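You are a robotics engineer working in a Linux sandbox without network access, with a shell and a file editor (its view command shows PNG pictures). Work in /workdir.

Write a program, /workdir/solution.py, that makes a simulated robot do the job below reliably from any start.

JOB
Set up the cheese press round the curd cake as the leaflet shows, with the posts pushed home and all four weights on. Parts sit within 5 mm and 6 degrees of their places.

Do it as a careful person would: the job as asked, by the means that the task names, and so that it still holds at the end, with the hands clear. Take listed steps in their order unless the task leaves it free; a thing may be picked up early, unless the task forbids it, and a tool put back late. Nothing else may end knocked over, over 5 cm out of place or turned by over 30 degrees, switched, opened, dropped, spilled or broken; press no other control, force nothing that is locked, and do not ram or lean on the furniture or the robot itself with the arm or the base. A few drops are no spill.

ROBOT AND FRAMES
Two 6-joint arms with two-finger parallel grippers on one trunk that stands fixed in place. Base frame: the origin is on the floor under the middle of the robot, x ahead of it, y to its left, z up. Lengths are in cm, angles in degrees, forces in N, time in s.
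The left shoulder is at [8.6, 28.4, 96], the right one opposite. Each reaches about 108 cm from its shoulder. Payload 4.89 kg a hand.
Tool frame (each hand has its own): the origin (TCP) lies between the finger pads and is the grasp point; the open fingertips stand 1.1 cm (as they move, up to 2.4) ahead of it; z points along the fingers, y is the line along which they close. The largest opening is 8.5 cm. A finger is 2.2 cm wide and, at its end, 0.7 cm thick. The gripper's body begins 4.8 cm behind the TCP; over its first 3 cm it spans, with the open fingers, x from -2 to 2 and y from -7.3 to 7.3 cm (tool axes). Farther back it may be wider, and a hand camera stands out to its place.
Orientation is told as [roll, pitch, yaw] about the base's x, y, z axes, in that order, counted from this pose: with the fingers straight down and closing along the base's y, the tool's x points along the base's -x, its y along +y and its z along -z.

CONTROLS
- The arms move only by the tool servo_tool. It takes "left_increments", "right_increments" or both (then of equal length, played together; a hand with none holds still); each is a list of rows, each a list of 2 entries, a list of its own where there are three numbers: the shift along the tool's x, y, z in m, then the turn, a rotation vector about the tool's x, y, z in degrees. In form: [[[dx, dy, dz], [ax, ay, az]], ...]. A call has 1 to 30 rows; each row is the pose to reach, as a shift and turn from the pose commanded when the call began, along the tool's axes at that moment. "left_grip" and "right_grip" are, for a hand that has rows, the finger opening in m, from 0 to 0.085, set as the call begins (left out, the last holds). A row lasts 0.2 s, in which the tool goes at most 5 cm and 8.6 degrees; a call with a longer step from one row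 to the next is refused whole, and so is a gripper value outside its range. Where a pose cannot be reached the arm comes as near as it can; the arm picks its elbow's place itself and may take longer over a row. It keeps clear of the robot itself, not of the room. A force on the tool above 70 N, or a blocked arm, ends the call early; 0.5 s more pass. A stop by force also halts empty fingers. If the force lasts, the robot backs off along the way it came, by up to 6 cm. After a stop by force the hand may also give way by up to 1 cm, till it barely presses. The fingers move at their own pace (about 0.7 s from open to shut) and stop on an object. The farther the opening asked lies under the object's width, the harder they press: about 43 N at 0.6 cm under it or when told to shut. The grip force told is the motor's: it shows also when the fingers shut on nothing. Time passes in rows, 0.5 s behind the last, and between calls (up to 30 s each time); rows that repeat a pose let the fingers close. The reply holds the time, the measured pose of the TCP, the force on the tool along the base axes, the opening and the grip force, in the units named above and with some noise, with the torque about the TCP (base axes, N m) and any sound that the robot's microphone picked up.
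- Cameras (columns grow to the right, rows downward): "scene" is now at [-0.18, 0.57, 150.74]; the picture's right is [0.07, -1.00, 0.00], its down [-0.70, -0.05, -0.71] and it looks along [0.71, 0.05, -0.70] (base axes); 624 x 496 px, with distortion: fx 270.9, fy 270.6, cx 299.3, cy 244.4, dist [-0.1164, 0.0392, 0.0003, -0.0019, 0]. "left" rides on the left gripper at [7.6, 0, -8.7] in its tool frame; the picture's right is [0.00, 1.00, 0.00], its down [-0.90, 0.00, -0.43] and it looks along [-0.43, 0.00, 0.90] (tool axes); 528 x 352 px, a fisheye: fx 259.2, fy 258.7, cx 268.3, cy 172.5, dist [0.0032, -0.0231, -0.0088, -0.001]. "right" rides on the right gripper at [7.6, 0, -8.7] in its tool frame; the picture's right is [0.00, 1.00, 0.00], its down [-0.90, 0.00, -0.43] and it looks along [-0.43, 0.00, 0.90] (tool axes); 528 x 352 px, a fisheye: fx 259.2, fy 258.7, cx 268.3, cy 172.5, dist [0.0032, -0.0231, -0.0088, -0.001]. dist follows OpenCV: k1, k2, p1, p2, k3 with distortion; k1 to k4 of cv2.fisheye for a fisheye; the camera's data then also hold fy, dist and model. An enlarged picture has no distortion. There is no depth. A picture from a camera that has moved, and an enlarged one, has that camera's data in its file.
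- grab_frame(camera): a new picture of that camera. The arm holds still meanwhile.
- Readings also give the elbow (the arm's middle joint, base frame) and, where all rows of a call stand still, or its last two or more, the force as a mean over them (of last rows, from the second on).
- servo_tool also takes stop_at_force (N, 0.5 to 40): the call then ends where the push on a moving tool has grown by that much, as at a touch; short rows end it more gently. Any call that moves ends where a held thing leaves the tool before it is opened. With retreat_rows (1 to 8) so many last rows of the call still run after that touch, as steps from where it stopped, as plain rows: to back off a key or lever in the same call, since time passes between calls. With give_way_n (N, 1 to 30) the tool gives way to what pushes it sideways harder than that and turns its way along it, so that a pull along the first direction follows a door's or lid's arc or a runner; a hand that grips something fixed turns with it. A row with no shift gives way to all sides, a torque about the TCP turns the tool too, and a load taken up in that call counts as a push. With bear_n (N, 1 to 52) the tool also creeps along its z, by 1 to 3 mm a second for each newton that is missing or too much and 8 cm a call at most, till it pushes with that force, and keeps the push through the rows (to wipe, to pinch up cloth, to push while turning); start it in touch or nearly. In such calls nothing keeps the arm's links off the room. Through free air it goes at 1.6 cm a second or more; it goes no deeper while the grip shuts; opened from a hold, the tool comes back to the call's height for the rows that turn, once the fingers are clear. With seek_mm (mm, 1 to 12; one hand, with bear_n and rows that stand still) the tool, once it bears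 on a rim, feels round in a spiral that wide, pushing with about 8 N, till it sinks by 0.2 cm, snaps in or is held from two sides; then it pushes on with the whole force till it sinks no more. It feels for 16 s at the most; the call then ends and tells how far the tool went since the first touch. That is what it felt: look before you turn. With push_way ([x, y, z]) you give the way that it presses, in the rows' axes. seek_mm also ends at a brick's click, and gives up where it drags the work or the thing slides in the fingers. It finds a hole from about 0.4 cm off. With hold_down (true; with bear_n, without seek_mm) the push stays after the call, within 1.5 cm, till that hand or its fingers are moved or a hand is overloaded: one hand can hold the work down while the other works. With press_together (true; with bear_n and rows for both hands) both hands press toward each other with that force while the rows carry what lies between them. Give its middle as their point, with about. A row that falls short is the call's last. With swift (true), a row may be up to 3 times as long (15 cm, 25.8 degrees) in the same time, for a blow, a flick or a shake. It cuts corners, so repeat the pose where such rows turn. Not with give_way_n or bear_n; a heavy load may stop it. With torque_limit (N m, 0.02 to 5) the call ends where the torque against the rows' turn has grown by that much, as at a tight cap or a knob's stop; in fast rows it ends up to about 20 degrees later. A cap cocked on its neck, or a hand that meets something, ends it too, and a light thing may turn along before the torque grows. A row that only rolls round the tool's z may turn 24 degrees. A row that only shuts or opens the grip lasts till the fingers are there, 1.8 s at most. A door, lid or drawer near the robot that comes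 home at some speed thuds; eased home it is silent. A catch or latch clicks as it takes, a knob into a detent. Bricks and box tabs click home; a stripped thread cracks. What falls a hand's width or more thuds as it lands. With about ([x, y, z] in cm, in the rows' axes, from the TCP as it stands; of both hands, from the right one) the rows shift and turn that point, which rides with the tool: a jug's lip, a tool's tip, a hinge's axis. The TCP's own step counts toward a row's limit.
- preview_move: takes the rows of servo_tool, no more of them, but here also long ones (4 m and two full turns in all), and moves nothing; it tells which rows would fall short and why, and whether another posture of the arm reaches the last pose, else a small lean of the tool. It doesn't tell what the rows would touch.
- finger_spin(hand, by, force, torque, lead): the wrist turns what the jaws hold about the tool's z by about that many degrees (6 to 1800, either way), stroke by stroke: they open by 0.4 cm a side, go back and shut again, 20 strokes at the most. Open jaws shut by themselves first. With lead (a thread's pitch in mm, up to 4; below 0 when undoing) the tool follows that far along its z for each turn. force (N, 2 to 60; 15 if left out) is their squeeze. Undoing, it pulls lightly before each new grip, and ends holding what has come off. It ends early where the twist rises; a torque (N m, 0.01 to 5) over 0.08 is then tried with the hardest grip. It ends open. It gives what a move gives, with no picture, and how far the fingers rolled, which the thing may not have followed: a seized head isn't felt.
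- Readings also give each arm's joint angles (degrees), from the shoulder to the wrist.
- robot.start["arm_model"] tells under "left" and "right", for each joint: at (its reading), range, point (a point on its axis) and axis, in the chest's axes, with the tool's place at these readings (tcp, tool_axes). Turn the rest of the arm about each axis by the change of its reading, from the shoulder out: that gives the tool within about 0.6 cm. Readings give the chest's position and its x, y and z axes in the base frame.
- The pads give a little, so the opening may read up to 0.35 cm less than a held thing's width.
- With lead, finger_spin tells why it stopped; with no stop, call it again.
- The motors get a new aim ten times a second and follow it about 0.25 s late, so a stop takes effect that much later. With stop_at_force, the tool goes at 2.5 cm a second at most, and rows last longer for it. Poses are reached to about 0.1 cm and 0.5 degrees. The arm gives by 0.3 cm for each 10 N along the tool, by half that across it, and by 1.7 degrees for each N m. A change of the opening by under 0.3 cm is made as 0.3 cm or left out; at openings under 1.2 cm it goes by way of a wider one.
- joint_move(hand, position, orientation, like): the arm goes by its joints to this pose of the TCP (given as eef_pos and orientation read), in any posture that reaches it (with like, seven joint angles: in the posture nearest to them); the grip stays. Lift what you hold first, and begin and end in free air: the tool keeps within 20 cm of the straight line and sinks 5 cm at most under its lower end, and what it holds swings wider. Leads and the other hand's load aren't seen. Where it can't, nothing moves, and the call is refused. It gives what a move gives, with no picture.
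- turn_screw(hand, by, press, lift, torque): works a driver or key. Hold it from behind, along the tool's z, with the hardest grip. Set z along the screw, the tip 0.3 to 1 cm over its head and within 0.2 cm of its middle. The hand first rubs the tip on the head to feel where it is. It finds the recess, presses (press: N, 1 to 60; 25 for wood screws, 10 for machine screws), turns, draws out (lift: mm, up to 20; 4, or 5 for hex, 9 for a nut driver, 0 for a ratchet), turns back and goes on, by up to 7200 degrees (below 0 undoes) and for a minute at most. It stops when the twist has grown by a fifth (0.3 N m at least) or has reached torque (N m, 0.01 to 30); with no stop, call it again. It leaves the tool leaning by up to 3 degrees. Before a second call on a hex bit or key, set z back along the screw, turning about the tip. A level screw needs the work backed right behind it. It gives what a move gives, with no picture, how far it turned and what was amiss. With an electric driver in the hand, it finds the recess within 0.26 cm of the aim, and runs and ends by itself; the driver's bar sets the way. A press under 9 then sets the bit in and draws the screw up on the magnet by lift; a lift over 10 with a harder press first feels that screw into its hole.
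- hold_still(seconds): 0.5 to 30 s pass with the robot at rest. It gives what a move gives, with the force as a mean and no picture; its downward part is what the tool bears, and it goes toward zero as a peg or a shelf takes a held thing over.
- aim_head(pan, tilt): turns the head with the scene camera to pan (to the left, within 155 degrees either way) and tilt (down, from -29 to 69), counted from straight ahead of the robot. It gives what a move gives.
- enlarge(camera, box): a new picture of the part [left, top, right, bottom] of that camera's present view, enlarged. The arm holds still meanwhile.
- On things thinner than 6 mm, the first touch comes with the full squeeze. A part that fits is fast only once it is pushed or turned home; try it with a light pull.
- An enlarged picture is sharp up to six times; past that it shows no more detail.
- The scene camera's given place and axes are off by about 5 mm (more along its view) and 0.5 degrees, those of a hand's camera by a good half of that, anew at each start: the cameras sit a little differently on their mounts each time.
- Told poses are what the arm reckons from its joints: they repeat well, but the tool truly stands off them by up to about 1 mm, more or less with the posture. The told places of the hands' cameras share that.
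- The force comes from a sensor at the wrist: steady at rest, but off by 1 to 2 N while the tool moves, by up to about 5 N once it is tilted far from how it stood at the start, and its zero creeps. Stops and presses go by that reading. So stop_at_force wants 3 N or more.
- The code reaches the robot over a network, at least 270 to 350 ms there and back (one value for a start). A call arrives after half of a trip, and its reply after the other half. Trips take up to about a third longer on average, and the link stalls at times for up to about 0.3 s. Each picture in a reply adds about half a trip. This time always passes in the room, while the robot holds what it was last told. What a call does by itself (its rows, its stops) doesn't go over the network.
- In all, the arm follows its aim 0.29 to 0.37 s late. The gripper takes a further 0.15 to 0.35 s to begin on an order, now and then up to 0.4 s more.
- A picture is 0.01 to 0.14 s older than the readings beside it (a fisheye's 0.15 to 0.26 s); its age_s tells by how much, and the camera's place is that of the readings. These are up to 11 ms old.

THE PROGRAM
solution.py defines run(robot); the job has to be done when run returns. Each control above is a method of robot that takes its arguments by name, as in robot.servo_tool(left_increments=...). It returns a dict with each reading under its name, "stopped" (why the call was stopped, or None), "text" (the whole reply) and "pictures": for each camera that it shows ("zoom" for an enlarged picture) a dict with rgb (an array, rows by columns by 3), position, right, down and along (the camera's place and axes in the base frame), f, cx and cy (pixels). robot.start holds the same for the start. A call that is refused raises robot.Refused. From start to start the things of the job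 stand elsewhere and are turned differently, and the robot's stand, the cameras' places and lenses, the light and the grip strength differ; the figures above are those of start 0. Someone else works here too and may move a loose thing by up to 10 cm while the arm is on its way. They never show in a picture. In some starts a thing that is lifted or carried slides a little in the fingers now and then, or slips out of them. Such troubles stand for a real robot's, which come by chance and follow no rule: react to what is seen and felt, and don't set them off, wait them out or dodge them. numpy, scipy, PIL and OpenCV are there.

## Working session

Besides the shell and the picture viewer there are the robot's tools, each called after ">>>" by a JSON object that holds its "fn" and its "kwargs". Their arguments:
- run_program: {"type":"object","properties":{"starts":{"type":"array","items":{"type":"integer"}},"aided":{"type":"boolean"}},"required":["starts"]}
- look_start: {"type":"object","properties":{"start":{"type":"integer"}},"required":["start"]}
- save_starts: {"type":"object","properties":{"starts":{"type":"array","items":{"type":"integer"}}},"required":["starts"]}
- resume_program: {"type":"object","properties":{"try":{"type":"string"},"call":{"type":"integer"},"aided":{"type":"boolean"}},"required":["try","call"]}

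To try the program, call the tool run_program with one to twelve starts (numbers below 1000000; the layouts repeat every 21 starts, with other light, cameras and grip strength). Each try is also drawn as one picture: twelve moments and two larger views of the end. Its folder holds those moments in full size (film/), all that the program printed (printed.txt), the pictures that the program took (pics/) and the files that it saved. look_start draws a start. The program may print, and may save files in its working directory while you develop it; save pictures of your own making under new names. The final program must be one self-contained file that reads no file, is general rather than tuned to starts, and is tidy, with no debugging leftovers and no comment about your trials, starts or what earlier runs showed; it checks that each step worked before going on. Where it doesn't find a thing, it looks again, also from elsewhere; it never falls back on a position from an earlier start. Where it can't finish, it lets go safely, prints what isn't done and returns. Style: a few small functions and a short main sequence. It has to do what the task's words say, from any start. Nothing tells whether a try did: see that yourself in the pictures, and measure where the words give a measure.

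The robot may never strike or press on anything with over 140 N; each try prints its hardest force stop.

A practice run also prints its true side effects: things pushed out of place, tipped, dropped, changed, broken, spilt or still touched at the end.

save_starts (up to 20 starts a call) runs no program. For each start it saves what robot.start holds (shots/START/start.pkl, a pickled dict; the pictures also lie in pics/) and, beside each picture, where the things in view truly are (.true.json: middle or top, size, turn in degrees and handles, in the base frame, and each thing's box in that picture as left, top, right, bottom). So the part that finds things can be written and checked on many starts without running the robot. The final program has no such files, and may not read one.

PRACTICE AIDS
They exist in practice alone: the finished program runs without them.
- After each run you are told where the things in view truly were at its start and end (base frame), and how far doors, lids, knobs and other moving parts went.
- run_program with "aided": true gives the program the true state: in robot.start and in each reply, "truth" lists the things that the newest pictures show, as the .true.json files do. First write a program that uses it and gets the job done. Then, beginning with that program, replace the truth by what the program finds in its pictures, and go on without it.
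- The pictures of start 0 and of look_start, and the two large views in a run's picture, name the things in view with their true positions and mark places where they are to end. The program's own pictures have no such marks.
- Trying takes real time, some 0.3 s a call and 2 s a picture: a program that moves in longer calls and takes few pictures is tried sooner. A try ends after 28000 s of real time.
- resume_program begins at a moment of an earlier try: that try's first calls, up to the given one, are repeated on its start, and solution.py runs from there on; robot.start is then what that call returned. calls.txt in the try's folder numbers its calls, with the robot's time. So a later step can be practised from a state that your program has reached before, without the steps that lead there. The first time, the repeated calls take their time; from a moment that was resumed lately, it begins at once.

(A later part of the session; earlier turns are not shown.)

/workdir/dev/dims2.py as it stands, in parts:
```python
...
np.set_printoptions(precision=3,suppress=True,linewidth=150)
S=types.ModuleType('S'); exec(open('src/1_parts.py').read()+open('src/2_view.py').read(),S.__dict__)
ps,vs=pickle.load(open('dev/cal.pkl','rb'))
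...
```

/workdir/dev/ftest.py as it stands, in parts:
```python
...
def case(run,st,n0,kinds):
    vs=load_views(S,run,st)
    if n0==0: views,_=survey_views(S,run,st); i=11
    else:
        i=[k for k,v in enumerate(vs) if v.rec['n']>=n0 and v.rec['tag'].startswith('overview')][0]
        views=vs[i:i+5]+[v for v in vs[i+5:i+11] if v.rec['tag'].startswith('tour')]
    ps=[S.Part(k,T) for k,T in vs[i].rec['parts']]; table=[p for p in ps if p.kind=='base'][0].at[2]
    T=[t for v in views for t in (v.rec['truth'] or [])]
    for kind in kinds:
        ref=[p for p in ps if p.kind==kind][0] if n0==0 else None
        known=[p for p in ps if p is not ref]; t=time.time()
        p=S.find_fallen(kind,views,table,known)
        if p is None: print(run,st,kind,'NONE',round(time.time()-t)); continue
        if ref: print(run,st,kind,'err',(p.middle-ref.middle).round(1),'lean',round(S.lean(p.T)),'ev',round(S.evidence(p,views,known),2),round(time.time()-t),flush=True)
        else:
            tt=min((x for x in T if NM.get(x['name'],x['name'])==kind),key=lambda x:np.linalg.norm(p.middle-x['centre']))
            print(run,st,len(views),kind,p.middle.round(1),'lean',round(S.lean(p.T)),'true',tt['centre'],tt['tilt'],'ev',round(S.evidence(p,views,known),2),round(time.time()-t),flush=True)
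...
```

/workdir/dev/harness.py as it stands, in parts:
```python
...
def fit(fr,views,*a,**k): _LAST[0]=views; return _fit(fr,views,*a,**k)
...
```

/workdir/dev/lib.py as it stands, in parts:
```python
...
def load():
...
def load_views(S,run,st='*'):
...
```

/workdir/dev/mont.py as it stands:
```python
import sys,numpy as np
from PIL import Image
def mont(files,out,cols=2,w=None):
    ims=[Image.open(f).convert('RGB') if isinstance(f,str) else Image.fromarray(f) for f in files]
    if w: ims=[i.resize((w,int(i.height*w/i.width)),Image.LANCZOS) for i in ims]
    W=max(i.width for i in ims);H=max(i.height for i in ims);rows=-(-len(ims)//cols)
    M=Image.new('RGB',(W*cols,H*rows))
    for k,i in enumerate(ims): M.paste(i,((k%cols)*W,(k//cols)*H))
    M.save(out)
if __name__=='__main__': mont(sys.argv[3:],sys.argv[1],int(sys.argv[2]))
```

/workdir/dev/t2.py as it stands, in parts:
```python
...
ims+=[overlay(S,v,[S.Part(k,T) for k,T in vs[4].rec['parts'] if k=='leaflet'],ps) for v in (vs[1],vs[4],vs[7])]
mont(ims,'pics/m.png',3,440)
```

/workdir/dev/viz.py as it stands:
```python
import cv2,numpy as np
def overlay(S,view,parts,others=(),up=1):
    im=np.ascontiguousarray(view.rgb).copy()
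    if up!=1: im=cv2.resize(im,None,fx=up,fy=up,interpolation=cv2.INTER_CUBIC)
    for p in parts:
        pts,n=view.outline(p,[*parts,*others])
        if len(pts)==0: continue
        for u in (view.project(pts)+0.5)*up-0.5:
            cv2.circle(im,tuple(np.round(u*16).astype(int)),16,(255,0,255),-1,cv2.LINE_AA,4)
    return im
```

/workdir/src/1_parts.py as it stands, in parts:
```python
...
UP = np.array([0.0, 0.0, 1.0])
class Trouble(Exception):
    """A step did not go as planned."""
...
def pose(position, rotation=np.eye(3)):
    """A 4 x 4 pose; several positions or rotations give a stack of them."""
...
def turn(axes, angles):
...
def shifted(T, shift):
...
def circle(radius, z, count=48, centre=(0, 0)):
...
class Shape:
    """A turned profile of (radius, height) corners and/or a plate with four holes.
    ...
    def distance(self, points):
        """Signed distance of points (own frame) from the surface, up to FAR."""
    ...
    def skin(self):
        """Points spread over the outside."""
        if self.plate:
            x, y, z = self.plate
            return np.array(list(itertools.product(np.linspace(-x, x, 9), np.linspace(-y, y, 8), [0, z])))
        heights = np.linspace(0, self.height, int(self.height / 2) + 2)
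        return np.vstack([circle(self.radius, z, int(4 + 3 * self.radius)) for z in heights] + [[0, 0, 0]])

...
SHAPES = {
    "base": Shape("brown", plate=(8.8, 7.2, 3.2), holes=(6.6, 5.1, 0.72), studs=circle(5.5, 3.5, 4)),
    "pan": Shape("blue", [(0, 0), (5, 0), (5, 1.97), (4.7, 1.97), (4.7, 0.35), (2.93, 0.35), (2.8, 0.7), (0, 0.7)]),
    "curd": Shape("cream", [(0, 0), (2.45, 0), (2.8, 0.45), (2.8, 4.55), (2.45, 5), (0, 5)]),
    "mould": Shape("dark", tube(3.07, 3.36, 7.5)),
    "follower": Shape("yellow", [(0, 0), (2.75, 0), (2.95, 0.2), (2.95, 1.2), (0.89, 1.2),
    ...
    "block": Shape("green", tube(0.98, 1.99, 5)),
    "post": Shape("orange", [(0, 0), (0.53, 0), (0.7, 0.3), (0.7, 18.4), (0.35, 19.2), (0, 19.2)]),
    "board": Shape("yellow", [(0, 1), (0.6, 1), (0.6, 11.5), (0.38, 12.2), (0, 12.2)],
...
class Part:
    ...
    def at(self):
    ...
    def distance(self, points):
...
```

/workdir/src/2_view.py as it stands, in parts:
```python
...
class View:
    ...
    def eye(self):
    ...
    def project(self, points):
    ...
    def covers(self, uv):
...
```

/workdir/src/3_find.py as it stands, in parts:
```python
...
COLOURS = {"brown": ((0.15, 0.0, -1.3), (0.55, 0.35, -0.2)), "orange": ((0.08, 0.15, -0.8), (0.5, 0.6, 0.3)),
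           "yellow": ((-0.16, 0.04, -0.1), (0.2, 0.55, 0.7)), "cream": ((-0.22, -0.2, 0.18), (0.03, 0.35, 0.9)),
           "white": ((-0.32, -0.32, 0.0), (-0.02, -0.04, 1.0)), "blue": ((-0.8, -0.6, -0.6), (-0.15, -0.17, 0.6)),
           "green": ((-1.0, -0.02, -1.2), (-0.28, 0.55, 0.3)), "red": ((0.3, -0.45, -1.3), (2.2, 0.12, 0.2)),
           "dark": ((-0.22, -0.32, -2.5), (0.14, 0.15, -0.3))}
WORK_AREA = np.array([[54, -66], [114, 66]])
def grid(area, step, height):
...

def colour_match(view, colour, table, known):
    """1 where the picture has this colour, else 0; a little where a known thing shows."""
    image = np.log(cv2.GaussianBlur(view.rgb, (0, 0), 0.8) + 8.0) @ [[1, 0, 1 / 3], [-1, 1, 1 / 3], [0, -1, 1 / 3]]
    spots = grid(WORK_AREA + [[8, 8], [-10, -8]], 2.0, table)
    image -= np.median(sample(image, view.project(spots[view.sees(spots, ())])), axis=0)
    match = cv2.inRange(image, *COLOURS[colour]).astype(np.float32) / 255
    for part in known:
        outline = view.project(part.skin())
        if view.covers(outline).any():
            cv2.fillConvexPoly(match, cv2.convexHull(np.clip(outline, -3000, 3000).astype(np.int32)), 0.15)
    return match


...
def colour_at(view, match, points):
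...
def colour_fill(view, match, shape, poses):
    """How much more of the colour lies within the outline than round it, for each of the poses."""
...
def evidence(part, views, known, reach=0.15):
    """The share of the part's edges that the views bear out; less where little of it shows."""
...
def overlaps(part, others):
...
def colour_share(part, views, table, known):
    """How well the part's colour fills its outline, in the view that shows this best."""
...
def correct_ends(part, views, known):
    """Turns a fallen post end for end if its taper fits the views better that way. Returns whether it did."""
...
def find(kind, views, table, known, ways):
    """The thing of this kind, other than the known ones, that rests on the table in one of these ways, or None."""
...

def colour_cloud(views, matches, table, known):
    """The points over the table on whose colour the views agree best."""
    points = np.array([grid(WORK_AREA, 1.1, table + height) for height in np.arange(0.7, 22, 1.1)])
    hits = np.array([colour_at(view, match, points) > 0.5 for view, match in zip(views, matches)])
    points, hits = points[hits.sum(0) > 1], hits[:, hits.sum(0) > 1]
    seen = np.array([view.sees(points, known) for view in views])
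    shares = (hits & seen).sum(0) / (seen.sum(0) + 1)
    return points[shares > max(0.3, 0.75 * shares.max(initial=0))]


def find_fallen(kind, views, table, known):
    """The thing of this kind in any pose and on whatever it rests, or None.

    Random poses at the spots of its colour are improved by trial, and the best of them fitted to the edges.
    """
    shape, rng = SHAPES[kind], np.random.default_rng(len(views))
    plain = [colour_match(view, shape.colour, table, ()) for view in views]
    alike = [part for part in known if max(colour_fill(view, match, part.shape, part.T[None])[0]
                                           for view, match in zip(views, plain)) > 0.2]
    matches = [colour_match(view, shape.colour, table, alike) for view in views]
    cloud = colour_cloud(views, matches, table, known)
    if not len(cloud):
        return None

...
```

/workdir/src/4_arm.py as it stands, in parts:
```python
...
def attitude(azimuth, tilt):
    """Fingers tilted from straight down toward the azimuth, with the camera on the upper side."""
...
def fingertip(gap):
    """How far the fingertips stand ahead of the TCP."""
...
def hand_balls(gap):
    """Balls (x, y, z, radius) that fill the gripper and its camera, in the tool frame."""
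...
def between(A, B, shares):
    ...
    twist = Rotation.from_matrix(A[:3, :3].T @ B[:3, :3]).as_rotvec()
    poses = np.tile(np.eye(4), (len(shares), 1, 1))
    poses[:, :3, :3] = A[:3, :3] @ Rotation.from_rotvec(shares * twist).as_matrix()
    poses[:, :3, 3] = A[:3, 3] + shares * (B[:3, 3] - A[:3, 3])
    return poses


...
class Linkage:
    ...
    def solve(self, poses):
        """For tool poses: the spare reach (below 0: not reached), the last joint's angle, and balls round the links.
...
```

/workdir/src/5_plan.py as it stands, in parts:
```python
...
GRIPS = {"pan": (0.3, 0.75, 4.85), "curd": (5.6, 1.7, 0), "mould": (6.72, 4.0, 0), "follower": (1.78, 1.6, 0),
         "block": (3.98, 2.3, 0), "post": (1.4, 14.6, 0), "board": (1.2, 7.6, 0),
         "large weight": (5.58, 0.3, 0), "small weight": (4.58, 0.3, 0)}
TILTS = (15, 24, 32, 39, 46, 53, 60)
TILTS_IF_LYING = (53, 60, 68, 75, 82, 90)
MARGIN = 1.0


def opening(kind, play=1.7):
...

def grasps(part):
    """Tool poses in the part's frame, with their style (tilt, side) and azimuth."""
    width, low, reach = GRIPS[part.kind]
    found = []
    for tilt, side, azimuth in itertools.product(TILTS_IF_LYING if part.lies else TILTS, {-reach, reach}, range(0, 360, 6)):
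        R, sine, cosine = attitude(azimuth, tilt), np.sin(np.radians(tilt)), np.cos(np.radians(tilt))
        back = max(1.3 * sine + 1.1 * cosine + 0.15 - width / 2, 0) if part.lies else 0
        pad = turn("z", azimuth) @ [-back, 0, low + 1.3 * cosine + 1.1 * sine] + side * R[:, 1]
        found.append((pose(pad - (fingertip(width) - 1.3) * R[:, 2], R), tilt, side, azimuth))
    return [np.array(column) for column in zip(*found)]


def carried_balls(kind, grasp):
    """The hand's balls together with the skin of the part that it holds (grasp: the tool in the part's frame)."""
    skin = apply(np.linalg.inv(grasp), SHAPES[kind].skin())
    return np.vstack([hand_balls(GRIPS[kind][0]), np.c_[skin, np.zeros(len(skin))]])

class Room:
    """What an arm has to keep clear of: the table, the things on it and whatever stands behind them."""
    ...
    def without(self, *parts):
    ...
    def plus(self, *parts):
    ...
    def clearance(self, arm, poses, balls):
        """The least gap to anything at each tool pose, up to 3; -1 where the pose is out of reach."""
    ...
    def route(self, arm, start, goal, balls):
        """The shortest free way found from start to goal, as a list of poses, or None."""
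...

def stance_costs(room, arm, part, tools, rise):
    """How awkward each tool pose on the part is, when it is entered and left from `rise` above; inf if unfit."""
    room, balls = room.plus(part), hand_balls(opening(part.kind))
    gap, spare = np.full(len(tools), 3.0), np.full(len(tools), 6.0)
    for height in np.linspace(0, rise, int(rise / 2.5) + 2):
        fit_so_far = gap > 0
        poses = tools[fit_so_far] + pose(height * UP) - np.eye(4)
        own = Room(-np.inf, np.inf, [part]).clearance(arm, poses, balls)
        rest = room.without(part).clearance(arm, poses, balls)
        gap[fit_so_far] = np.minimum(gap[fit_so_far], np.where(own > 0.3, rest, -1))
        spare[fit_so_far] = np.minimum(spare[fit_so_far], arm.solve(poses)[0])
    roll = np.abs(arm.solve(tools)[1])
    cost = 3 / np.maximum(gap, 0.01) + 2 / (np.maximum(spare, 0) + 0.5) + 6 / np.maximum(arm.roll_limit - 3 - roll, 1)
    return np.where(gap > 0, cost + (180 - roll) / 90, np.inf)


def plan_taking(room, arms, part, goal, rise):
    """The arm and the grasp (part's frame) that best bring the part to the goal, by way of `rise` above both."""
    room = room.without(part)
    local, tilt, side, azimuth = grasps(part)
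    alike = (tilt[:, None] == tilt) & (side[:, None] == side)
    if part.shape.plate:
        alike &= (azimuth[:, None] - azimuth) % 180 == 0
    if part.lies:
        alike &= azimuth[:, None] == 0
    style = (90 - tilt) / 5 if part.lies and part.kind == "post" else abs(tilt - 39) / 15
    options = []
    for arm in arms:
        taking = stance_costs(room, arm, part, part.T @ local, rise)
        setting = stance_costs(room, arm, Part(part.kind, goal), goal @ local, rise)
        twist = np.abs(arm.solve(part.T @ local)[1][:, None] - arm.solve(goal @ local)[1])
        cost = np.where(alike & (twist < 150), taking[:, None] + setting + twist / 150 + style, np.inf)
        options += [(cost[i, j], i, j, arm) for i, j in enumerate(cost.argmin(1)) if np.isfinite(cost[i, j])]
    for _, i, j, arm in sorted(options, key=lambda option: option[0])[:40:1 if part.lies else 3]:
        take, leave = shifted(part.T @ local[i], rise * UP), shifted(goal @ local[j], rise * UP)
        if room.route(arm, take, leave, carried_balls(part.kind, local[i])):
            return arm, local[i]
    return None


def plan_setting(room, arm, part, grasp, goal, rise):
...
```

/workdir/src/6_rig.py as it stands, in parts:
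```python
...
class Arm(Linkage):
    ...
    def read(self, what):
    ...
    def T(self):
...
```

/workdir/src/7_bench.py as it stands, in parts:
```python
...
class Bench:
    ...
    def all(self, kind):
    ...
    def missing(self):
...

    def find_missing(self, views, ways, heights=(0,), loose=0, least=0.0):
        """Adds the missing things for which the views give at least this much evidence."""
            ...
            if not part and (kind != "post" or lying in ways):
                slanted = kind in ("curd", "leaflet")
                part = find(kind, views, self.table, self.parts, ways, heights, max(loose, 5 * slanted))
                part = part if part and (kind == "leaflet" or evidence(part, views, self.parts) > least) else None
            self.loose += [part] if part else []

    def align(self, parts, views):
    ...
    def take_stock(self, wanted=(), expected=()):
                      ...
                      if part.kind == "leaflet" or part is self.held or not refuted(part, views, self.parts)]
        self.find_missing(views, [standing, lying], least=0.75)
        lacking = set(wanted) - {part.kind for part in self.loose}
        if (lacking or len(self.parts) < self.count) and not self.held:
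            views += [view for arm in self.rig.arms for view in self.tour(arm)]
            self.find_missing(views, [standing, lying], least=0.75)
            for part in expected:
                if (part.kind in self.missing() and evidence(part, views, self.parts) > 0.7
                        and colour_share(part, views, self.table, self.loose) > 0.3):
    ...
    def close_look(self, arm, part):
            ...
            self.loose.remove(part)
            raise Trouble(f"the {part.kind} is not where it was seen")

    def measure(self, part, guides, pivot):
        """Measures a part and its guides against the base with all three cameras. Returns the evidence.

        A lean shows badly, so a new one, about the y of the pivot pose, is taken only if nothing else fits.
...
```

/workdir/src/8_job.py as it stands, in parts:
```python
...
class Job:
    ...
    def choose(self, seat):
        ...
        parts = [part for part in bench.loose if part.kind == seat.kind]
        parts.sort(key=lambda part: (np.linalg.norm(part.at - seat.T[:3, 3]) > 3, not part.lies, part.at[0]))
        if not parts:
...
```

```bash
cd /workdir && cat > dev/fviz.py <<'E'
from lib import *
S=load(); run,st,n0,kind=int(sys.argv[1]),int(sys.argv[2]),int(sys.argv[3]),sys.argv[4].replace('_',' ')
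vs=load_views(S,run,st)
i=[k for k,v in enumerate(vs) if v.rec['n']>=n0 and v.rec['tag'].startswith('overview')][0]
views=vs[i:i+5]+[v for v in vs[i+5:i+11] if v.rec['tag'].startswith('tour')]
ps=[S.Part(k,T) for k,T in vs[i].rec['parts']]; table=[p for p in ps if p.kind=='base'][0].at[2]
cc=S.colour_cloud; G={}
def c2(views,matches,*a): G['m']=matches; G['c']=cc(views,matches,*a); return G['c']
S.colour_cloud=c2; p=S.find_fallen(kind,views,table,ps); print(len(G['c']),p and p.middle)
ims=[]
for v,m in zip(views,G['m']):
    im=v.rgb.copy(); im[m>.5]=im[m>.5]*.4+np.array([0,150,0]); im[(m>.1)&(m<.2)]//=2
    for u in v.project(G['c']):
        if v.covers(u): cv2.circle(im,tuple(int(x) for x in u),2,(255,0,0),-1)
    ims.append(im)
mont(ims,'pics/m.png',3 if len(ims)<7 else 4,420)
E
python3 dev/fviz.py 37 4 255 post; cp pics/m.png pics/m0.png; python3 dev/fviz.py 36 1 195 mould
```

```text
157 [107.61 -15.75  80.81]
1580 None
```

View /workdir/pics/m0.png

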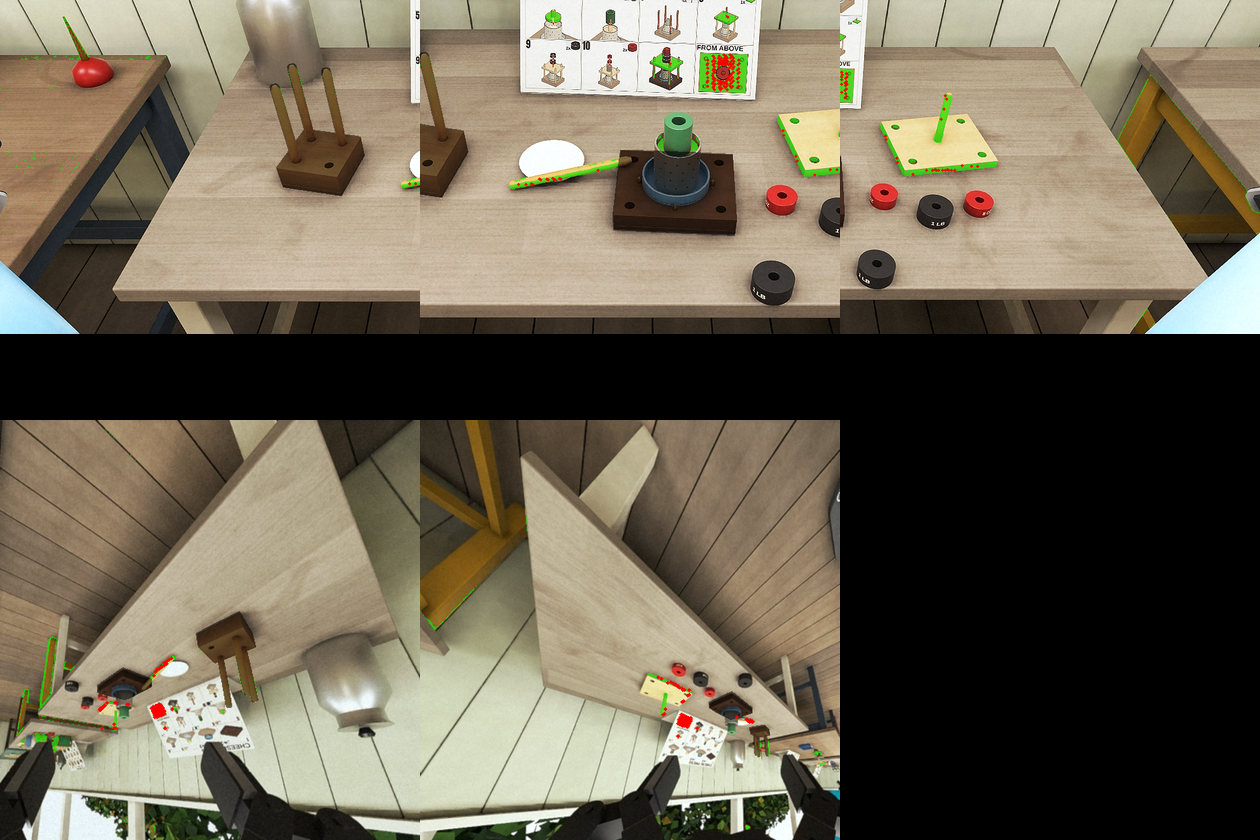

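View /workdir/pics/m.png

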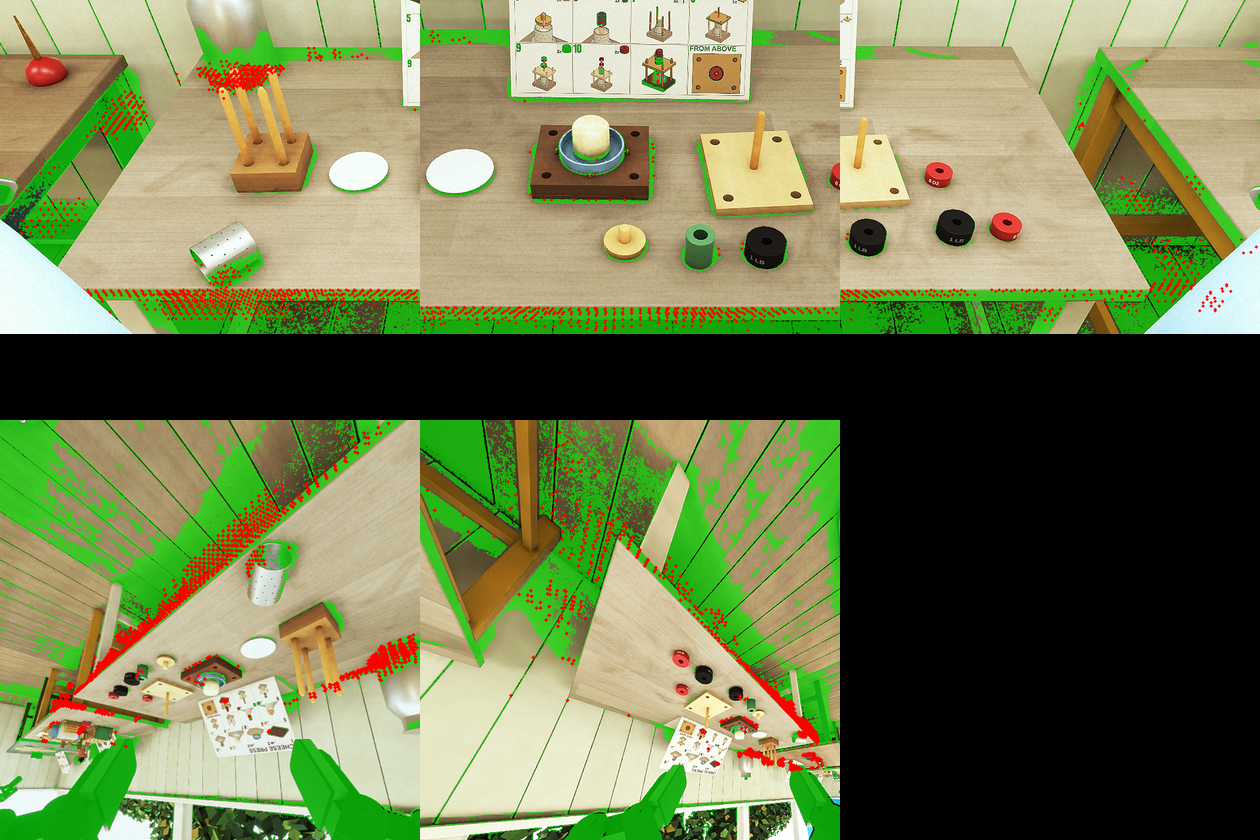

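```bash
cd /workdir && python3 - <<'E'
def sub(f,a,b,n=1):
    s=open(f).read(); assert s.count(a)>=1,(f,a); open(f,'w').write(s.replace(a,b,n))
f='src/3_find.py'
sub(f,'''           "dark": ((-0.22, -0.32, -2.5), (0.14, 0.15, -0.3))}''','''           "dark": ((-0.22, -0.32, -2.5), (0.14, 0.15, -0.3)), "amber": ((-0.1, 0.15, -0.8), (0.5, 0.7, 0.7))}''')
sub('src/1_parts.py','"post": Shape("orange"','"post": Shape("amber"')
sub(f,'''def colour_cloud(views, matches, table, known):
    """The points over the table on whose colour the views agree best."""
    points = np.array([grid(WORK_AREA, 1.1, table + height) for height in np.arange(0.7, 22, 1.1)])
    hits = np.array([colour_at(view, match, points) > 0.5 for view, match in zip(views, matches)])
    points, hits = points[hits.sum(0) > 1], hits[:, hits.sum(0) > 1]
''','''def colour_cloud(views, matches, table, known):
    """The points close to the known things on whose colour the views agree best."""
    points = np.array([grid(WORK_AREA, 1.1, table + height) for height in np.arange(0.7, 22, 1.1)])
    hits = np.array([colour_at(view, match, points) > 0.5 for view, match in zip(views, matches)])
    gaps = np.min([part.distance(points) for part in known if part.kind != "leaflet"], axis=0)
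    keep = (hits.sum(0) > 1) & (gaps > 0.5) & (gaps < 7)
    points, hits = points[keep], hits[:, keep]
''')
sub(f,'''    alike = [part for part in known if max(colour_fill(view, match, part.shape, part.T[None])[0]
                                           for view, match in zip(views, plain)) > 0.2]
''','''    alike = [part for part in known if part.kind == "leaflet" or 0.2 < max(
        colour_fill(view, match, part.shape, part.T[None])[0] for view, match in zip(views, plain))]
''')
E
(python3 dev/ftest.py 36 5 60 pan; python3 dev/ftest.py 37 4 255 post;  python3 dev/ftest.py 36 1 195 mould; python3 dev/ftest.py 36 1 318 block; python3 dev/ftest.py 36 1 385 post;python3 dev/ftest.py 37 4 318 post ) & (python3 dev/ftest.py 37 7 260 post;python3 dev/ftest.py 37 9 246 post;python3 dev/ftest.py 37 6 328 post;  python3 dev/ftest.py 34 13 0 pan curd mould follower block board large_weight small_weight post); wait;  python3 dev/fviz.py 37 4 255 post
```

```text
36 5 11 pan [81.1  4.6 76.9] lean 26 true [81.0, 4.6, 77.0] 26 ev 0.94 3
37 7 5 post [69.2 24.  74.5] lean 89 true [69.2, 23.9, 74.7] 90 ev 0.89 5
37 4 5 post [ 92.1 -34.1  83.4] lean 130 true [83.3, 9.5, 76.4] 79 ev 0.71 6
37 9 5 post [ 82.4 -31.9  75.1] lean 92 true [64.2, 18.6, 74.7] 90 ev 0.87 7
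36 1 mould NONE 6
37 6 5 post [74.1 22.3 74.7] lean 91 true [73.8, 22.6, 74.7] 90 ev 0.92 5
36 1 5 block [76.1 -4.  75.7] lean 90 true [76.1, -4.0, 75.8] 90 ev 0.95 1
34 13 pan err [ 0. -0. -0.] lean 0 ev 0.94 5
36 1 5 post [72.2 53.3 74.6] lean 89 true [72.2, 53.2, 74.7] 90 ev 0.84 7
34 13 curd err [-0.  0.  0.] lean 11 ev 0.93 9
37 4 5 post [ 87.3 -17.8  77.4] lean 70 true [90.4, -16.4, 74.7] 90 ev 0.85 6
34 13 mould NONE 12
34 13 follower err [-0.  0.  0.] lean 0 ev 0.93 3
34 13 block err [ 0. -0.  0.] lean 0 ev 0.97 3
34 13 board NONE 18
34 13 large weight err [-0.  0.  0.] lean 0 ev 0.95 3
34 13 small weight err [-0.  0.  0.] lean 1 ev 0.97 2
34 13 post NONE 9
12 [ 92.06 -34.07  83.43]
```

View /workdir/pics/m.png

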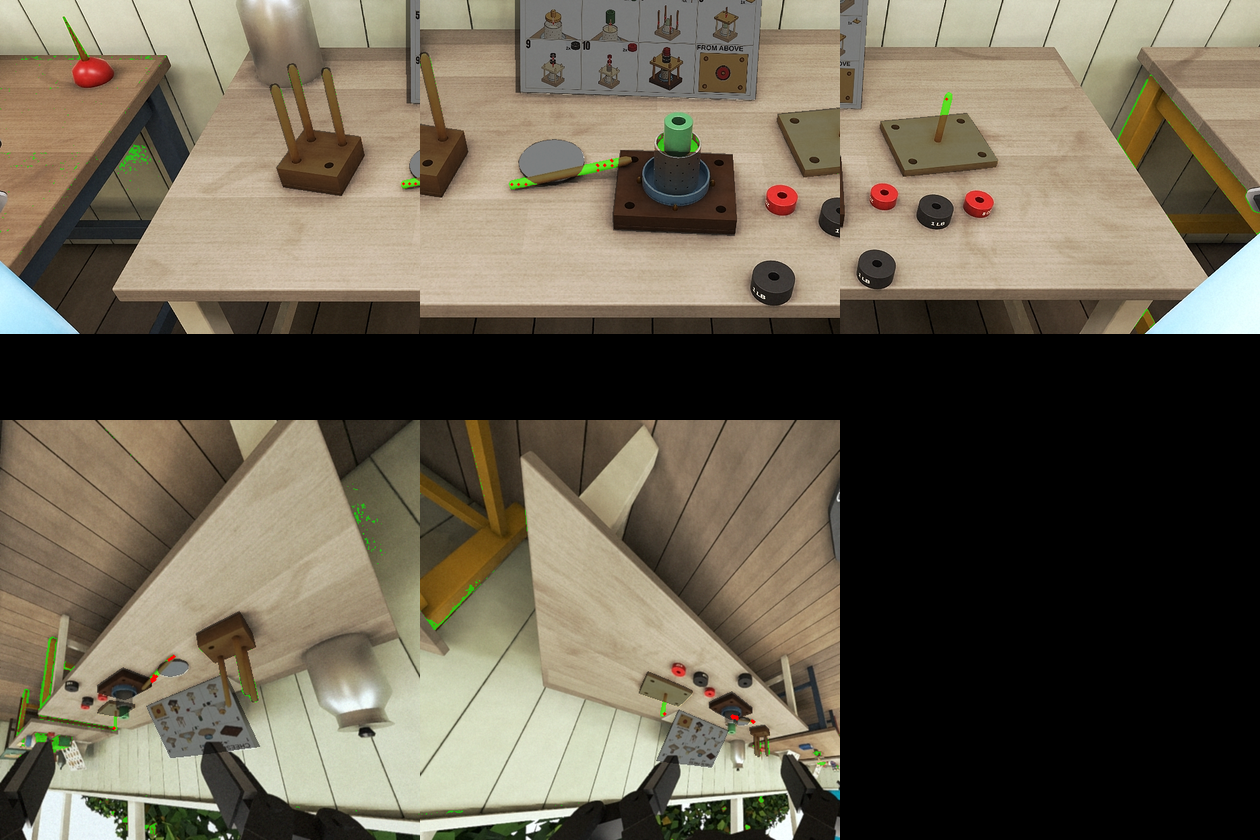

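```bash
cd /workdir && python3 - <<'E'
def sub(f,a,b,n=1):
    s=open(f).read(); assert s.count(a)>=1,(f,a); open(f,'w').write(s.replace(a,b,n))
sub('src/1_parts.py','''            return np.array(list(itertools.product(np.linspace(-x, x, 9), np.linspace(-y, y, 8), [0, z])))
''','''            faces = itertools.product(np.linspace(-x, x, 9), np.linspace(-y, y, 8), [0, z])
            return np.vstack([list(faces), circle(self.radius, self.height, 4)])
''')
f='src/3_find.py'
s=open(f).read()
s=s[:s.index('def find_fallen(')]+'''def colour_poses(views, matches, shape, cloud, table):
    """Poses that the colour fills well: the best of many random ones through the cloud, improved by trial."""
    rng, skin = np.random.default_rng(len(cloud)), shape.skin()
    middle, size = skin.mean(0), max(shape.extent, shape.height / 2)

    def scores(poses):
        sunk = np.maximum(table - 0.3 - poses[:, 2, 3] - (poses[:, 2, :3] @ skin.T).min(1), 0)
        return sum(colour_fill(view, match, shape, poses) for view, match in zip(views, matches)) - sunk

    count = int(1500 * size)
    angles = rng.uniform([0, -30, 0], [360, 125, 360], (count, 3)).clip(0)
    poses = pose(rng.choice(cloud, count), turn("ZYZ", angles)) @ pose(-0.2 * middle - 0.8 * rng.choice(skin, count))
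    poses = poses[np.argsort(-scores(poses))[:30]]
    for spread in (1.2, 1.0, 0.7, 0.5, 0.3, 0.2):
        steps = np.vstack([np.zeros(6), rng.normal(0, spread, (39, 6))])
        trials = poses[:, None] @ pose(middle + steps[:, :3], turn("xyz", steps[:, 3:] * 50 / size)) @ pose(-middle)
        poses = trials[np.arange(30), scores(trials.reshape(-1, 4, 4)).reshape(30, 40).argmax(1)]
    return poses[np.argsort(-scores(poses))[::2]]


def find_fallen(kind, views, table, known):
    """The thing of this kind that leans on a known one or lies on top of it, in whatever pose, or None."""
    best, found, shape = 0.7, None, SHAPES[kind]
    plain = [(view, colour_match(view, shape.colour, table, ())) for view in views]
    alike = [part for part in known if part.kind == "leaflet"
             or sum(colour_fill(view, match, part.shape, part.T[None])[0] for view, match in plain) > 0.6]
    matches = [colour_match(view, shape.colour, table, alike) for view in views]
    cloud = colour_cloud(views, matches, table, known)
    for T in colour_poses(views, matches, shape, cloud, table) if len(cloud) else ():
        part = Part(kind, T)
        fit({part: (10, 10, 1, 1)}, views, known, (1.0, 0.7, 0.5, 0.3, 0.2, 0.15))
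        share = evidence(part, views, known)
        if share > best and not overlaps(part, known) and colour_share(part, views, table, alike) > 0.3:
            best, found = share, part
        if best > 0.92:
            break
    return found
'''
open(f,'w').write(s)
E
cat > dev/fall.sh <<'E'
(python3 dev/ftest.py 36 5 60 pan; python3 dev/ftest.py 37 4 255 post;  python3 dev/ftest.py 36 1 195 mould; python3 dev/ftest.py 36 1 318 block; python3 dev/ftest.py 36 1 385 post;python3 dev/ftest.py 37 4 318 post; python3 dev/ftest.py 35 24 0 pan curd mould follower block board large_weight small_weight ) > /tmp/f1 & (python3 dev/ftest.py 37 7 260 post;python3 dev/ftest.py 37 9 246 post;python3 dev/ftest.py 37 6 328 post;  python3 dev/ftest.py 34 13 0 pan curd mould follower block board large_weight small_weight) > /tmp/f2; wait; cat /tmp/f1 /tmp/f2
E
bash dev/fall.sh
```

```text
36 5 11 pan [81.1  4.6 76.9] lean 26 true [81.0, 4.6, 77.0] 26 ev 0.93 4
37 4 5 post [83.4  9.6 76.5] lean 79 true [83.3, 9.5, 76.4] 79 ev 0.91 6
36 1 mould NONE 7
36 1 5 block [76.1 -4.  75.7] lean 90 true [76.1, -4.0, 75.8] 90 ev 0.96 1
36 1 post NONE 7
37 4 5 post [ 87.5 -17.   77.2] lean 101 true [90.4, -16.4, 74.7] 90 ev 0.84 7
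35 24 pan err [-0. -0.  0.] lean 0 ev 0.93 4
35 24 curd err [ 0. -0. -0.] lean 1 ev 0.92 10
35 24 mould NONE 10
35 24 follower NONE 6
35 24 block err [ 0. -0.  0.] lean 1 ev 0.97 2
35 24 board err [-0.  0.  0.] lean 0 ev 0.99 11
35 24 large weight err [ 0.  0. -0.] lean 1 ev 0.96 3
35 24 small weight err [-0.  0.  0.] lean 0 ev 0.97 2
37 7 5 post [69.  23.8 74.5] lean 89 true [69.2, 23.9, 74.7] 90 ev 0.94 3
37 9 5 post [ 81.1 -31.7  76.2] lean 82 true [64.2, 18.6, 74.7] 90 ev 0.79 6
37 6 5 post [73.8 22.5 74.8] lean 90 true [73.8, 22.6, 74.7] 90 ev 0.96 3
34 13 pan err [ 0. -0. -0.] lean 0 ev 0.94 4
34 13 curd err [-0.  0.  0.] lean 11 ev 0.94 10
34 13 mould err [-0.  0. -0.] lean 0 ev 0.94 5
34 13 follower err [-0.  0.  0.] lean 0 ev 0.93 3
34 13 block err [ 0. -0.  0.] lean 0 ev 0.96 2
34 13 board err [-0.  0.  0.] lean 0 ev 0.98 10
34 13 large weight err [-0.  0.  0.] lean 0 ev 0.96 4
34 13 small weight err [-0.  0.  0.] lean 1 ev 0.97 2
```

```bash
cd /workdir && python3 - <<'E'
def sub(f,a,b,n=1):
    s=open(f).read(); assert s.count(a)>=1,(f,a); open(f,'w').write(s.replace(a,b,n))
f='src/3_find.py'
sub(f,'''    plain = [(view, colour_match(view, shape.colour, table, ())) for view in views]
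    alike = [part for part in known if part.kind == "leaflet"
             or sum(colour_fill(view, match, part.shape, part.T[None])[0] for view, match in plain) > 0.6]
''','''    alike = [part for part in known if part.kind == "leaflet" or passes_for(part.shape.colour, shape.colour)]
''')
sub(f,'''def colour_match(view''','''def passes_for(colour, other):
    typical, (low, high) = np.mean(COLOURS[colour], axis=0), COLOURS[other]
    return (typical >= low).all() and (typical <= high).all()


def colour_match(view''')
f='src/7_bench.py'
sub(f,'''    def find_missing(self, views, ways, heights=(0,), loose=0, least=0.0):''','''    def find_missing(self, views, ways, least=0.0):''')
sub(f,'''                slanted = kind in ("curd", "leaflet")
                part = find(kind, views, self.table, self.parts, ways, heights, max(loose, 5 * slanted))
                part = part if part and (kind == "leaflet" or evidence(part, views, self.parts) > least) else None
            self.loose += [part] if part else []
''','''                part = find(kind, views, self.table, self.parts, ways)
                part = part if part and (kind == "leaflet" or evidence(part, views, self.parts) > least) else None
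            self.add(part, views)

    def find_strays(self, views, expected):
        """Adds the missing things that fell into an expected pose or onto others, or that show but faintly."""
        for kind in self.missing():
            parts = [part for part in expected if part.kind == kind and evidence(part, views, self.parts) > 0.7
                     and colour_share(part, views, self.table, self.loose) > 0.3]
            parts += filter(None, [find(kind, views, self.table, self.parts, [standing, lying]),
                                   find_fallen(kind, views, self.table, self.parts)])
            self.add(max(parts, key=lambda part: evidence(part, views, self.parts), default=None), views)

    def add(self, part, views):
        if part:
            correct_ends(part, views, self.parts)
            self.loose.append(part)
''')
sub(f,'''        self.find_missing(views, [standing, lying], least=0.75)
        lacking''','''        self.find_missing(views, [standing, lying], least=0.82)
        lacking''')
sub(f,'''            self.find_missing(views, [standing, lying], least=0.75)
            for part in expected:
                if (part.kind in self.missing() and evidence(part, views, self.parts) > 0.7
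                        and colour_share(part, views, self.table, self.loose) > 0.3):
                    self.loose.append(part)
            self.find_missing(views, [standing, lying], heights=(0, 1.5, 3.2, 4.5), loose=8)
''','''            self.find_strays(views, expected)
''')
sub(f,'''            raise Trouble(f"the {part.kind} is not where it was seen")

    def measure''','''            raise Trouble(f"the {part.kind} is not where it was seen")
        if correct_ends(part, [view], self.parts):
            raise Trouble(f"the {part.kind} lies the other way round")

    def measure''')
f='src/5_plan.py'
s=open(f).read()
a=s.index('def grasps(part)'); b=s.index('def carried_balls')
s=s[:a]+'''def grasps(part):
    """Tool poses in the part's frame, a row of azimuths for each way of holding it, and each way's awkwardness."""
    width, low, reach = GRIPS[part.kind]
    tilts = TILTS if part.stands else TILTS_IF_LYING if part.lies else TILTS + TILTS_IF_LYING[2:]
    toppled_post = part.kind == "post" and not part.stands
    found, costs = [], []
    for tilt, side, lower in itertools.product(tilts, {-reach, reach}, (0, 3, 6) if toppled_post else (0,)):
        R, sine, cosine = attitude(0, tilt), np.sin(np.radians(tilt)), np.cos(np.radians(tilt))
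        back = max(1.3 * sine + 1.1 * cosine + 0.15 - width / 2, 0) if part.lies else 0
        pad = [-back, 0, low - lower + 1.3 * cosine + 1.1 * sine] + side * R[:, 1]
        found.append(SPINS @ pose(pad - (fingertip(width) - 1.3) * R[:, 2], R))
        costs.append((90 - tilt) / 5 + lower / 3 if toppled_post else abs(tilt - 39) / 15)
    return np.array(found), np.array(costs)


'''+s[b:]
s=s.replace('''MARGIN = 1.0
''','''SPINS = pose([0, 0, 0], turn("z", np.arange(0, 360, 6)[:, None]))
MARGIN = 1.0
''')
a=s.index('def stance_costs')
s=s[:a]+'''def stance_costs(room, arm, part, tools, rise):
    """How awkward each tool pose on the part is, when it is entered and left from `rise` above; inf if unfit."""
    room, balls, shut = room.plus(part), hand_balls(opening(part.kind)), hand_balls(GRIPS[part.kind][0])
    lowest = tools[:, 2, 3] + (tools[:, 2, :3] @ shut[:, :3].T - shut[:, 3]).min(1)
    gap, spare = np.where(lowest > room.table + 0.05, 3.0, -1), np.full(len(tools), 6.0)
    for height in np.linspace(0, rise, int(rise / 2.5) + 2):
        fit_so_far = gap > 0
        poses = shifted(tools[fit_so_far], height * UP)
        own = Room(-np.inf, np.inf, [part]).clearance(arm, poses, balls)
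        rest = room.without(part).clearance(arm, poses, balls)
        gap[fit_so_far] = np.minimum(gap[fit_so_far], np.where(own > 0.3, rest, -1))
        spare[fit_so_far] = np.minimum(spare[fit_so_far], arm.solve(poses)[0])
    roll = np.abs(arm.solve(tools)[1])
    cost = 3 / np.maximum(gap, 0.01) + 2 / (np.maximum(spare, 0) + 0.5) + 6 / np.maximum(arm.roll_limit - 3 - roll, 1)
    return np.where(gap > 0, cost + (180 - roll) / 90 + 10 * np.abs(tools[:, 2, 1]), np.inf)


def plan_taking(room, arms, part, goal, rise):
    """The arm and the grasp (part's frame) that best bring the part to the goal, by way of `rise` above both."""
    room = room.without(part)
    same = np.subtract.outer(*[np.arange(len(SPINS))] * 2) % (len(SPINS) // 2 if part.shape.plate else 1) == 0
    options = []
    for arm, (local, style) in itertools.product(arms, zip(*grasps(part))):
        taking = stance_costs(room, arm, part, part.T @ local, rise)
        setting = stance_costs(room, arm, Part(part.kind, goal), goal @ local, rise)
        twist = np.abs(arm.solve(part.T @ local)[1][:, None] - arm.solve(goal @ local)[1])
        cost = np.where(same & (twist < 150), taking[:, None] + setting + twist / 150 + style, np.inf)
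        options += [(cost[i, j], arm, local[i], local[j]) for i, j in enumerate(cost.argmin(1)) if cost[i, j] < np.inf]
    for _, arm, grasp, turned in sorted(options, key=lambda option: option[0])[:40:3 if part.stands else 2]:
        take, leave = shifted(part.T @ grasp, rise * UP), shifted(goal @ turned, rise * UP)
        if room.route(arm, take, leave, carried_balls(part.kind, grasp)):
            return arm, grasp
    return None


def plan_setting(room, arm, part, grasp, goal, rise):
    """How the held part is best turned about its axis at the goal, and the way to `rise` above it."""
    room, spins = room.without(part), SPINS[::len(SPINS) // 2 if part.shape.plate else 1]
    tools = goal @ spins @ grasp
    cost = stance_costs(room, arm, Part(part.kind, goal), tools, rise) + np.abs(arm.solve(tools)[1] - arm.roll()) / 150
    for k in [k for k in np.argsort(cost)[:12] if cost[k] < np.inf]:
        way = room.route(arm, arm.T, shifted(tools[k], rise * UP), carried_balls(part.kind, grasp))
        if way:
            return spins[k], way
    return None

'''
open(f,'w').write(s)
sub('src/4_arm.py','''    poses = np.tile(np.eye(4), (len(shares), 1, 1))
    poses[:, :3, :3] = A[:3, :3] @ Rotation.from_rotvec(shares * twist).as_matrix()
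    poses[:, :3, 3] = A[:3, 3] + shares * (B[:3, 3] - A[:3, 3])
    return poses
''','''    return pose(A[:3, 3] + shares * (B[:3, 3] - A[:3, 3]), A[:3, :3] @ Rotation.from_rotvec(shares * twist).as_matrix())
''')
sub('src/8_job.py','''not part.lies, part.at[0]))''','''part.stands, part.at[0]))''')
E
(bash dev/fall.sh 2>&1 | grep -E "post|NONE|pan"); mkdir -p /tmp/old && cp -r bak/src_035/* /tmp/old/; (python3 dev/plantest.py 0 1 2 3 4 5 6 7 8 9 > /tmp/pa &  python3 dev/plantest.py 10 11 12 13 14 15 16 17 18 19 > /tmp/pb; wait; cat /tmp/pa /tmp/pb)
```

```text
36 5 11 pan [81.1  4.6 76.9] lean 26 true [81.0, 4.6, 77.0] 26 ev 0.94 3
37 4 5 post [83.5  9.8 76.3] lean 102 true [83.3, 9.5, 76.4] 79 ev 0.87 6
36 1 mould NONE 6
36 1 5 post [72.4 53.4 74.4] lean 89 true [72.2, 53.2, 74.7] 90 ev 0.88 6
37 4 5 post [ 83.6 -19.8  80.5] lean 53 true [90.4, -16.4, 74.7] 90 ev 0.75 7
35 24 pan err [-0. -0.  0.] lean 0 ev 0.93 3
35 24 mould NONE 12
35 24 follower NONE 8
37 7 5 post [69.  23.8 74.5] lean 91 true [69.2, 23.9, 74.7] 90 ev 0.92 3
37 9 post NONE 5
37 6 5 post [73.8 22.5 74.8] lean 90 true [73.8, 22.6, 74.7] 90 ev 0.96 2
34 13 pan err [ 0. -0. -0.] lean 0 ev 0.94 4
0 pa:R39 cu:L53 mo:L39 fo:R39 bl:L39 po:L39 po:L39 po:L39 po:L39 bo:R39 la:L39 la:R39 sm:R39 sm:L39 11
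1 pa:R39 cu:L39 mo:L39 fo:R39 bl:L39 po:L39 po:L39 po:L39 po:L39 bo:R39 la:L39 la:L39 sm:R39 sm:R39 11
2 pa:L39 cu:L39 mo:L39 fo:L39 bl:L39 po:L39 po:L39 po:L39 po:L39 bo:R24 la:L39 la:R39 sm:L39 sm:R39 9
3 pa:R39 cu:L39 mo:L39 fo:L39 bl:L39 po:L39 po:L39 po:L39 po:L39 bo:R39 la:R39 la:R39 sm:R39 sm:L39 9
4 pa:R39 cu:L39 mo:L39 fo:L39 bl:R39 po:L39 po:L39 po:L39 po:L39 bo:R39 la:R39 la:R39 sm:R39 sm:R39 10
5 pa:R39 cu:L39 mo:R39 fo:R39 bl:R39 po:L39 po:L39 po:L39 po:L39 bo:R39RELAY[ 0. -4.] bo:R39 la:R39 la:R39 sm:R39 sm:R39 13
6 pa:R39 cu:L46/0.6 mo:R39 fo:R39 bl:R39 po:L46 po:L39 po:L39 po:L39 bo:R39 la:R39 la:R39 sm:R39 sm:R39 10
7 pa:R39 cu:L32 mo:L39 fo:R39 bl:L39 po:L39 po:L39 po:L39 po:L39 bo:R39 la:R39 la:R39 sm:R39 sm:R39 10
8 pa:R39 cu:L15 mo:R39 fo:L39 bl:R39 po:L39 po:L39 po:L39 po:L39 bo:R39 la:R39 la:R39 sm:R39 sm:R39 11
9 pa:L39 cu:L39 mo:L39 fo:L39 bl:R39 po:L39 po:L39 po:L39 po:L39 bo:R39 la:R39 la:R39/0.8 sm:R39 sm:R39 11
10 pa:R39 cu:L39 mo:L39 fo:R39 bl:R39 po:L39 po:L39 po:L39 po:L39 bo:R39 la:R39 la:L39 sm:L39 sm:R39 10
11 pa:R39 cu:L39 mo:R39 fo:R39 bl:R39 po:L39 po:L39 po:L39 po:L39 bo:R39 la:R39 la:R39 sm:R39 sm:R39 11
12 pa:R39 cu:R39 mo:L39 fo:R39 bl:R39 po:L39 po:L39 po:L39 po:L39 bo:R39 la:L39 la:R39 sm:R39 sm:R39 10
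13 pa:L39 cu:L39 mo:L39 fo:R39 bl:L39 po:L39 po:L39 po:L39 po:L39 bo:R39 la:R39 la:R39 sm:R39 sm:R39 11
14 pa:R39 cu:R39 mo:L53/0.8 fo:R39 bl:R39 po:L60 po:L39 po:L53 po:L39 bo:R39 la:R39 la:R39 sm:R39 sm:R39 9
15 pa:L39 cu:L15/0.9 mo:L39 fo:L39 bl:L39 po:L39 po:L39 po:L39 po:L39 bo:R39 la:L39 la:L39 sm:R39 sm:R39 10
16 pa:R39 cu:L39 mo:L39 fo:R39 bl:R39 po:L46 po:L39 po:L39 po:L39 bo:R39RELAY[-4. -0.] bo:R39 la:R39 la:R39 sm:L39 sm:R39 15
17 pa:L39 cu:L39 mo:L53 fo:R39 bl:L24 po:L39 po:L39 po:L39 po:L39 bo:R39 la:L39 la:R39 sm:R39 sm:R39 10
18 pa:L39 cu:L39 mo:R39 fo:R39 bl:L39 po:L53 po:L39 po:L39 po:L39 bo:R39 la:R39 la:R39 sm:R39 sm:R39 10
19 pa:R39 cu:L46 mo:R39 fo:R39 bl:R39 po:L60 po:L39 po:L39 po:L39 bo:R39 la:R39 la:R39 sm:R39 sm:R39 10
```

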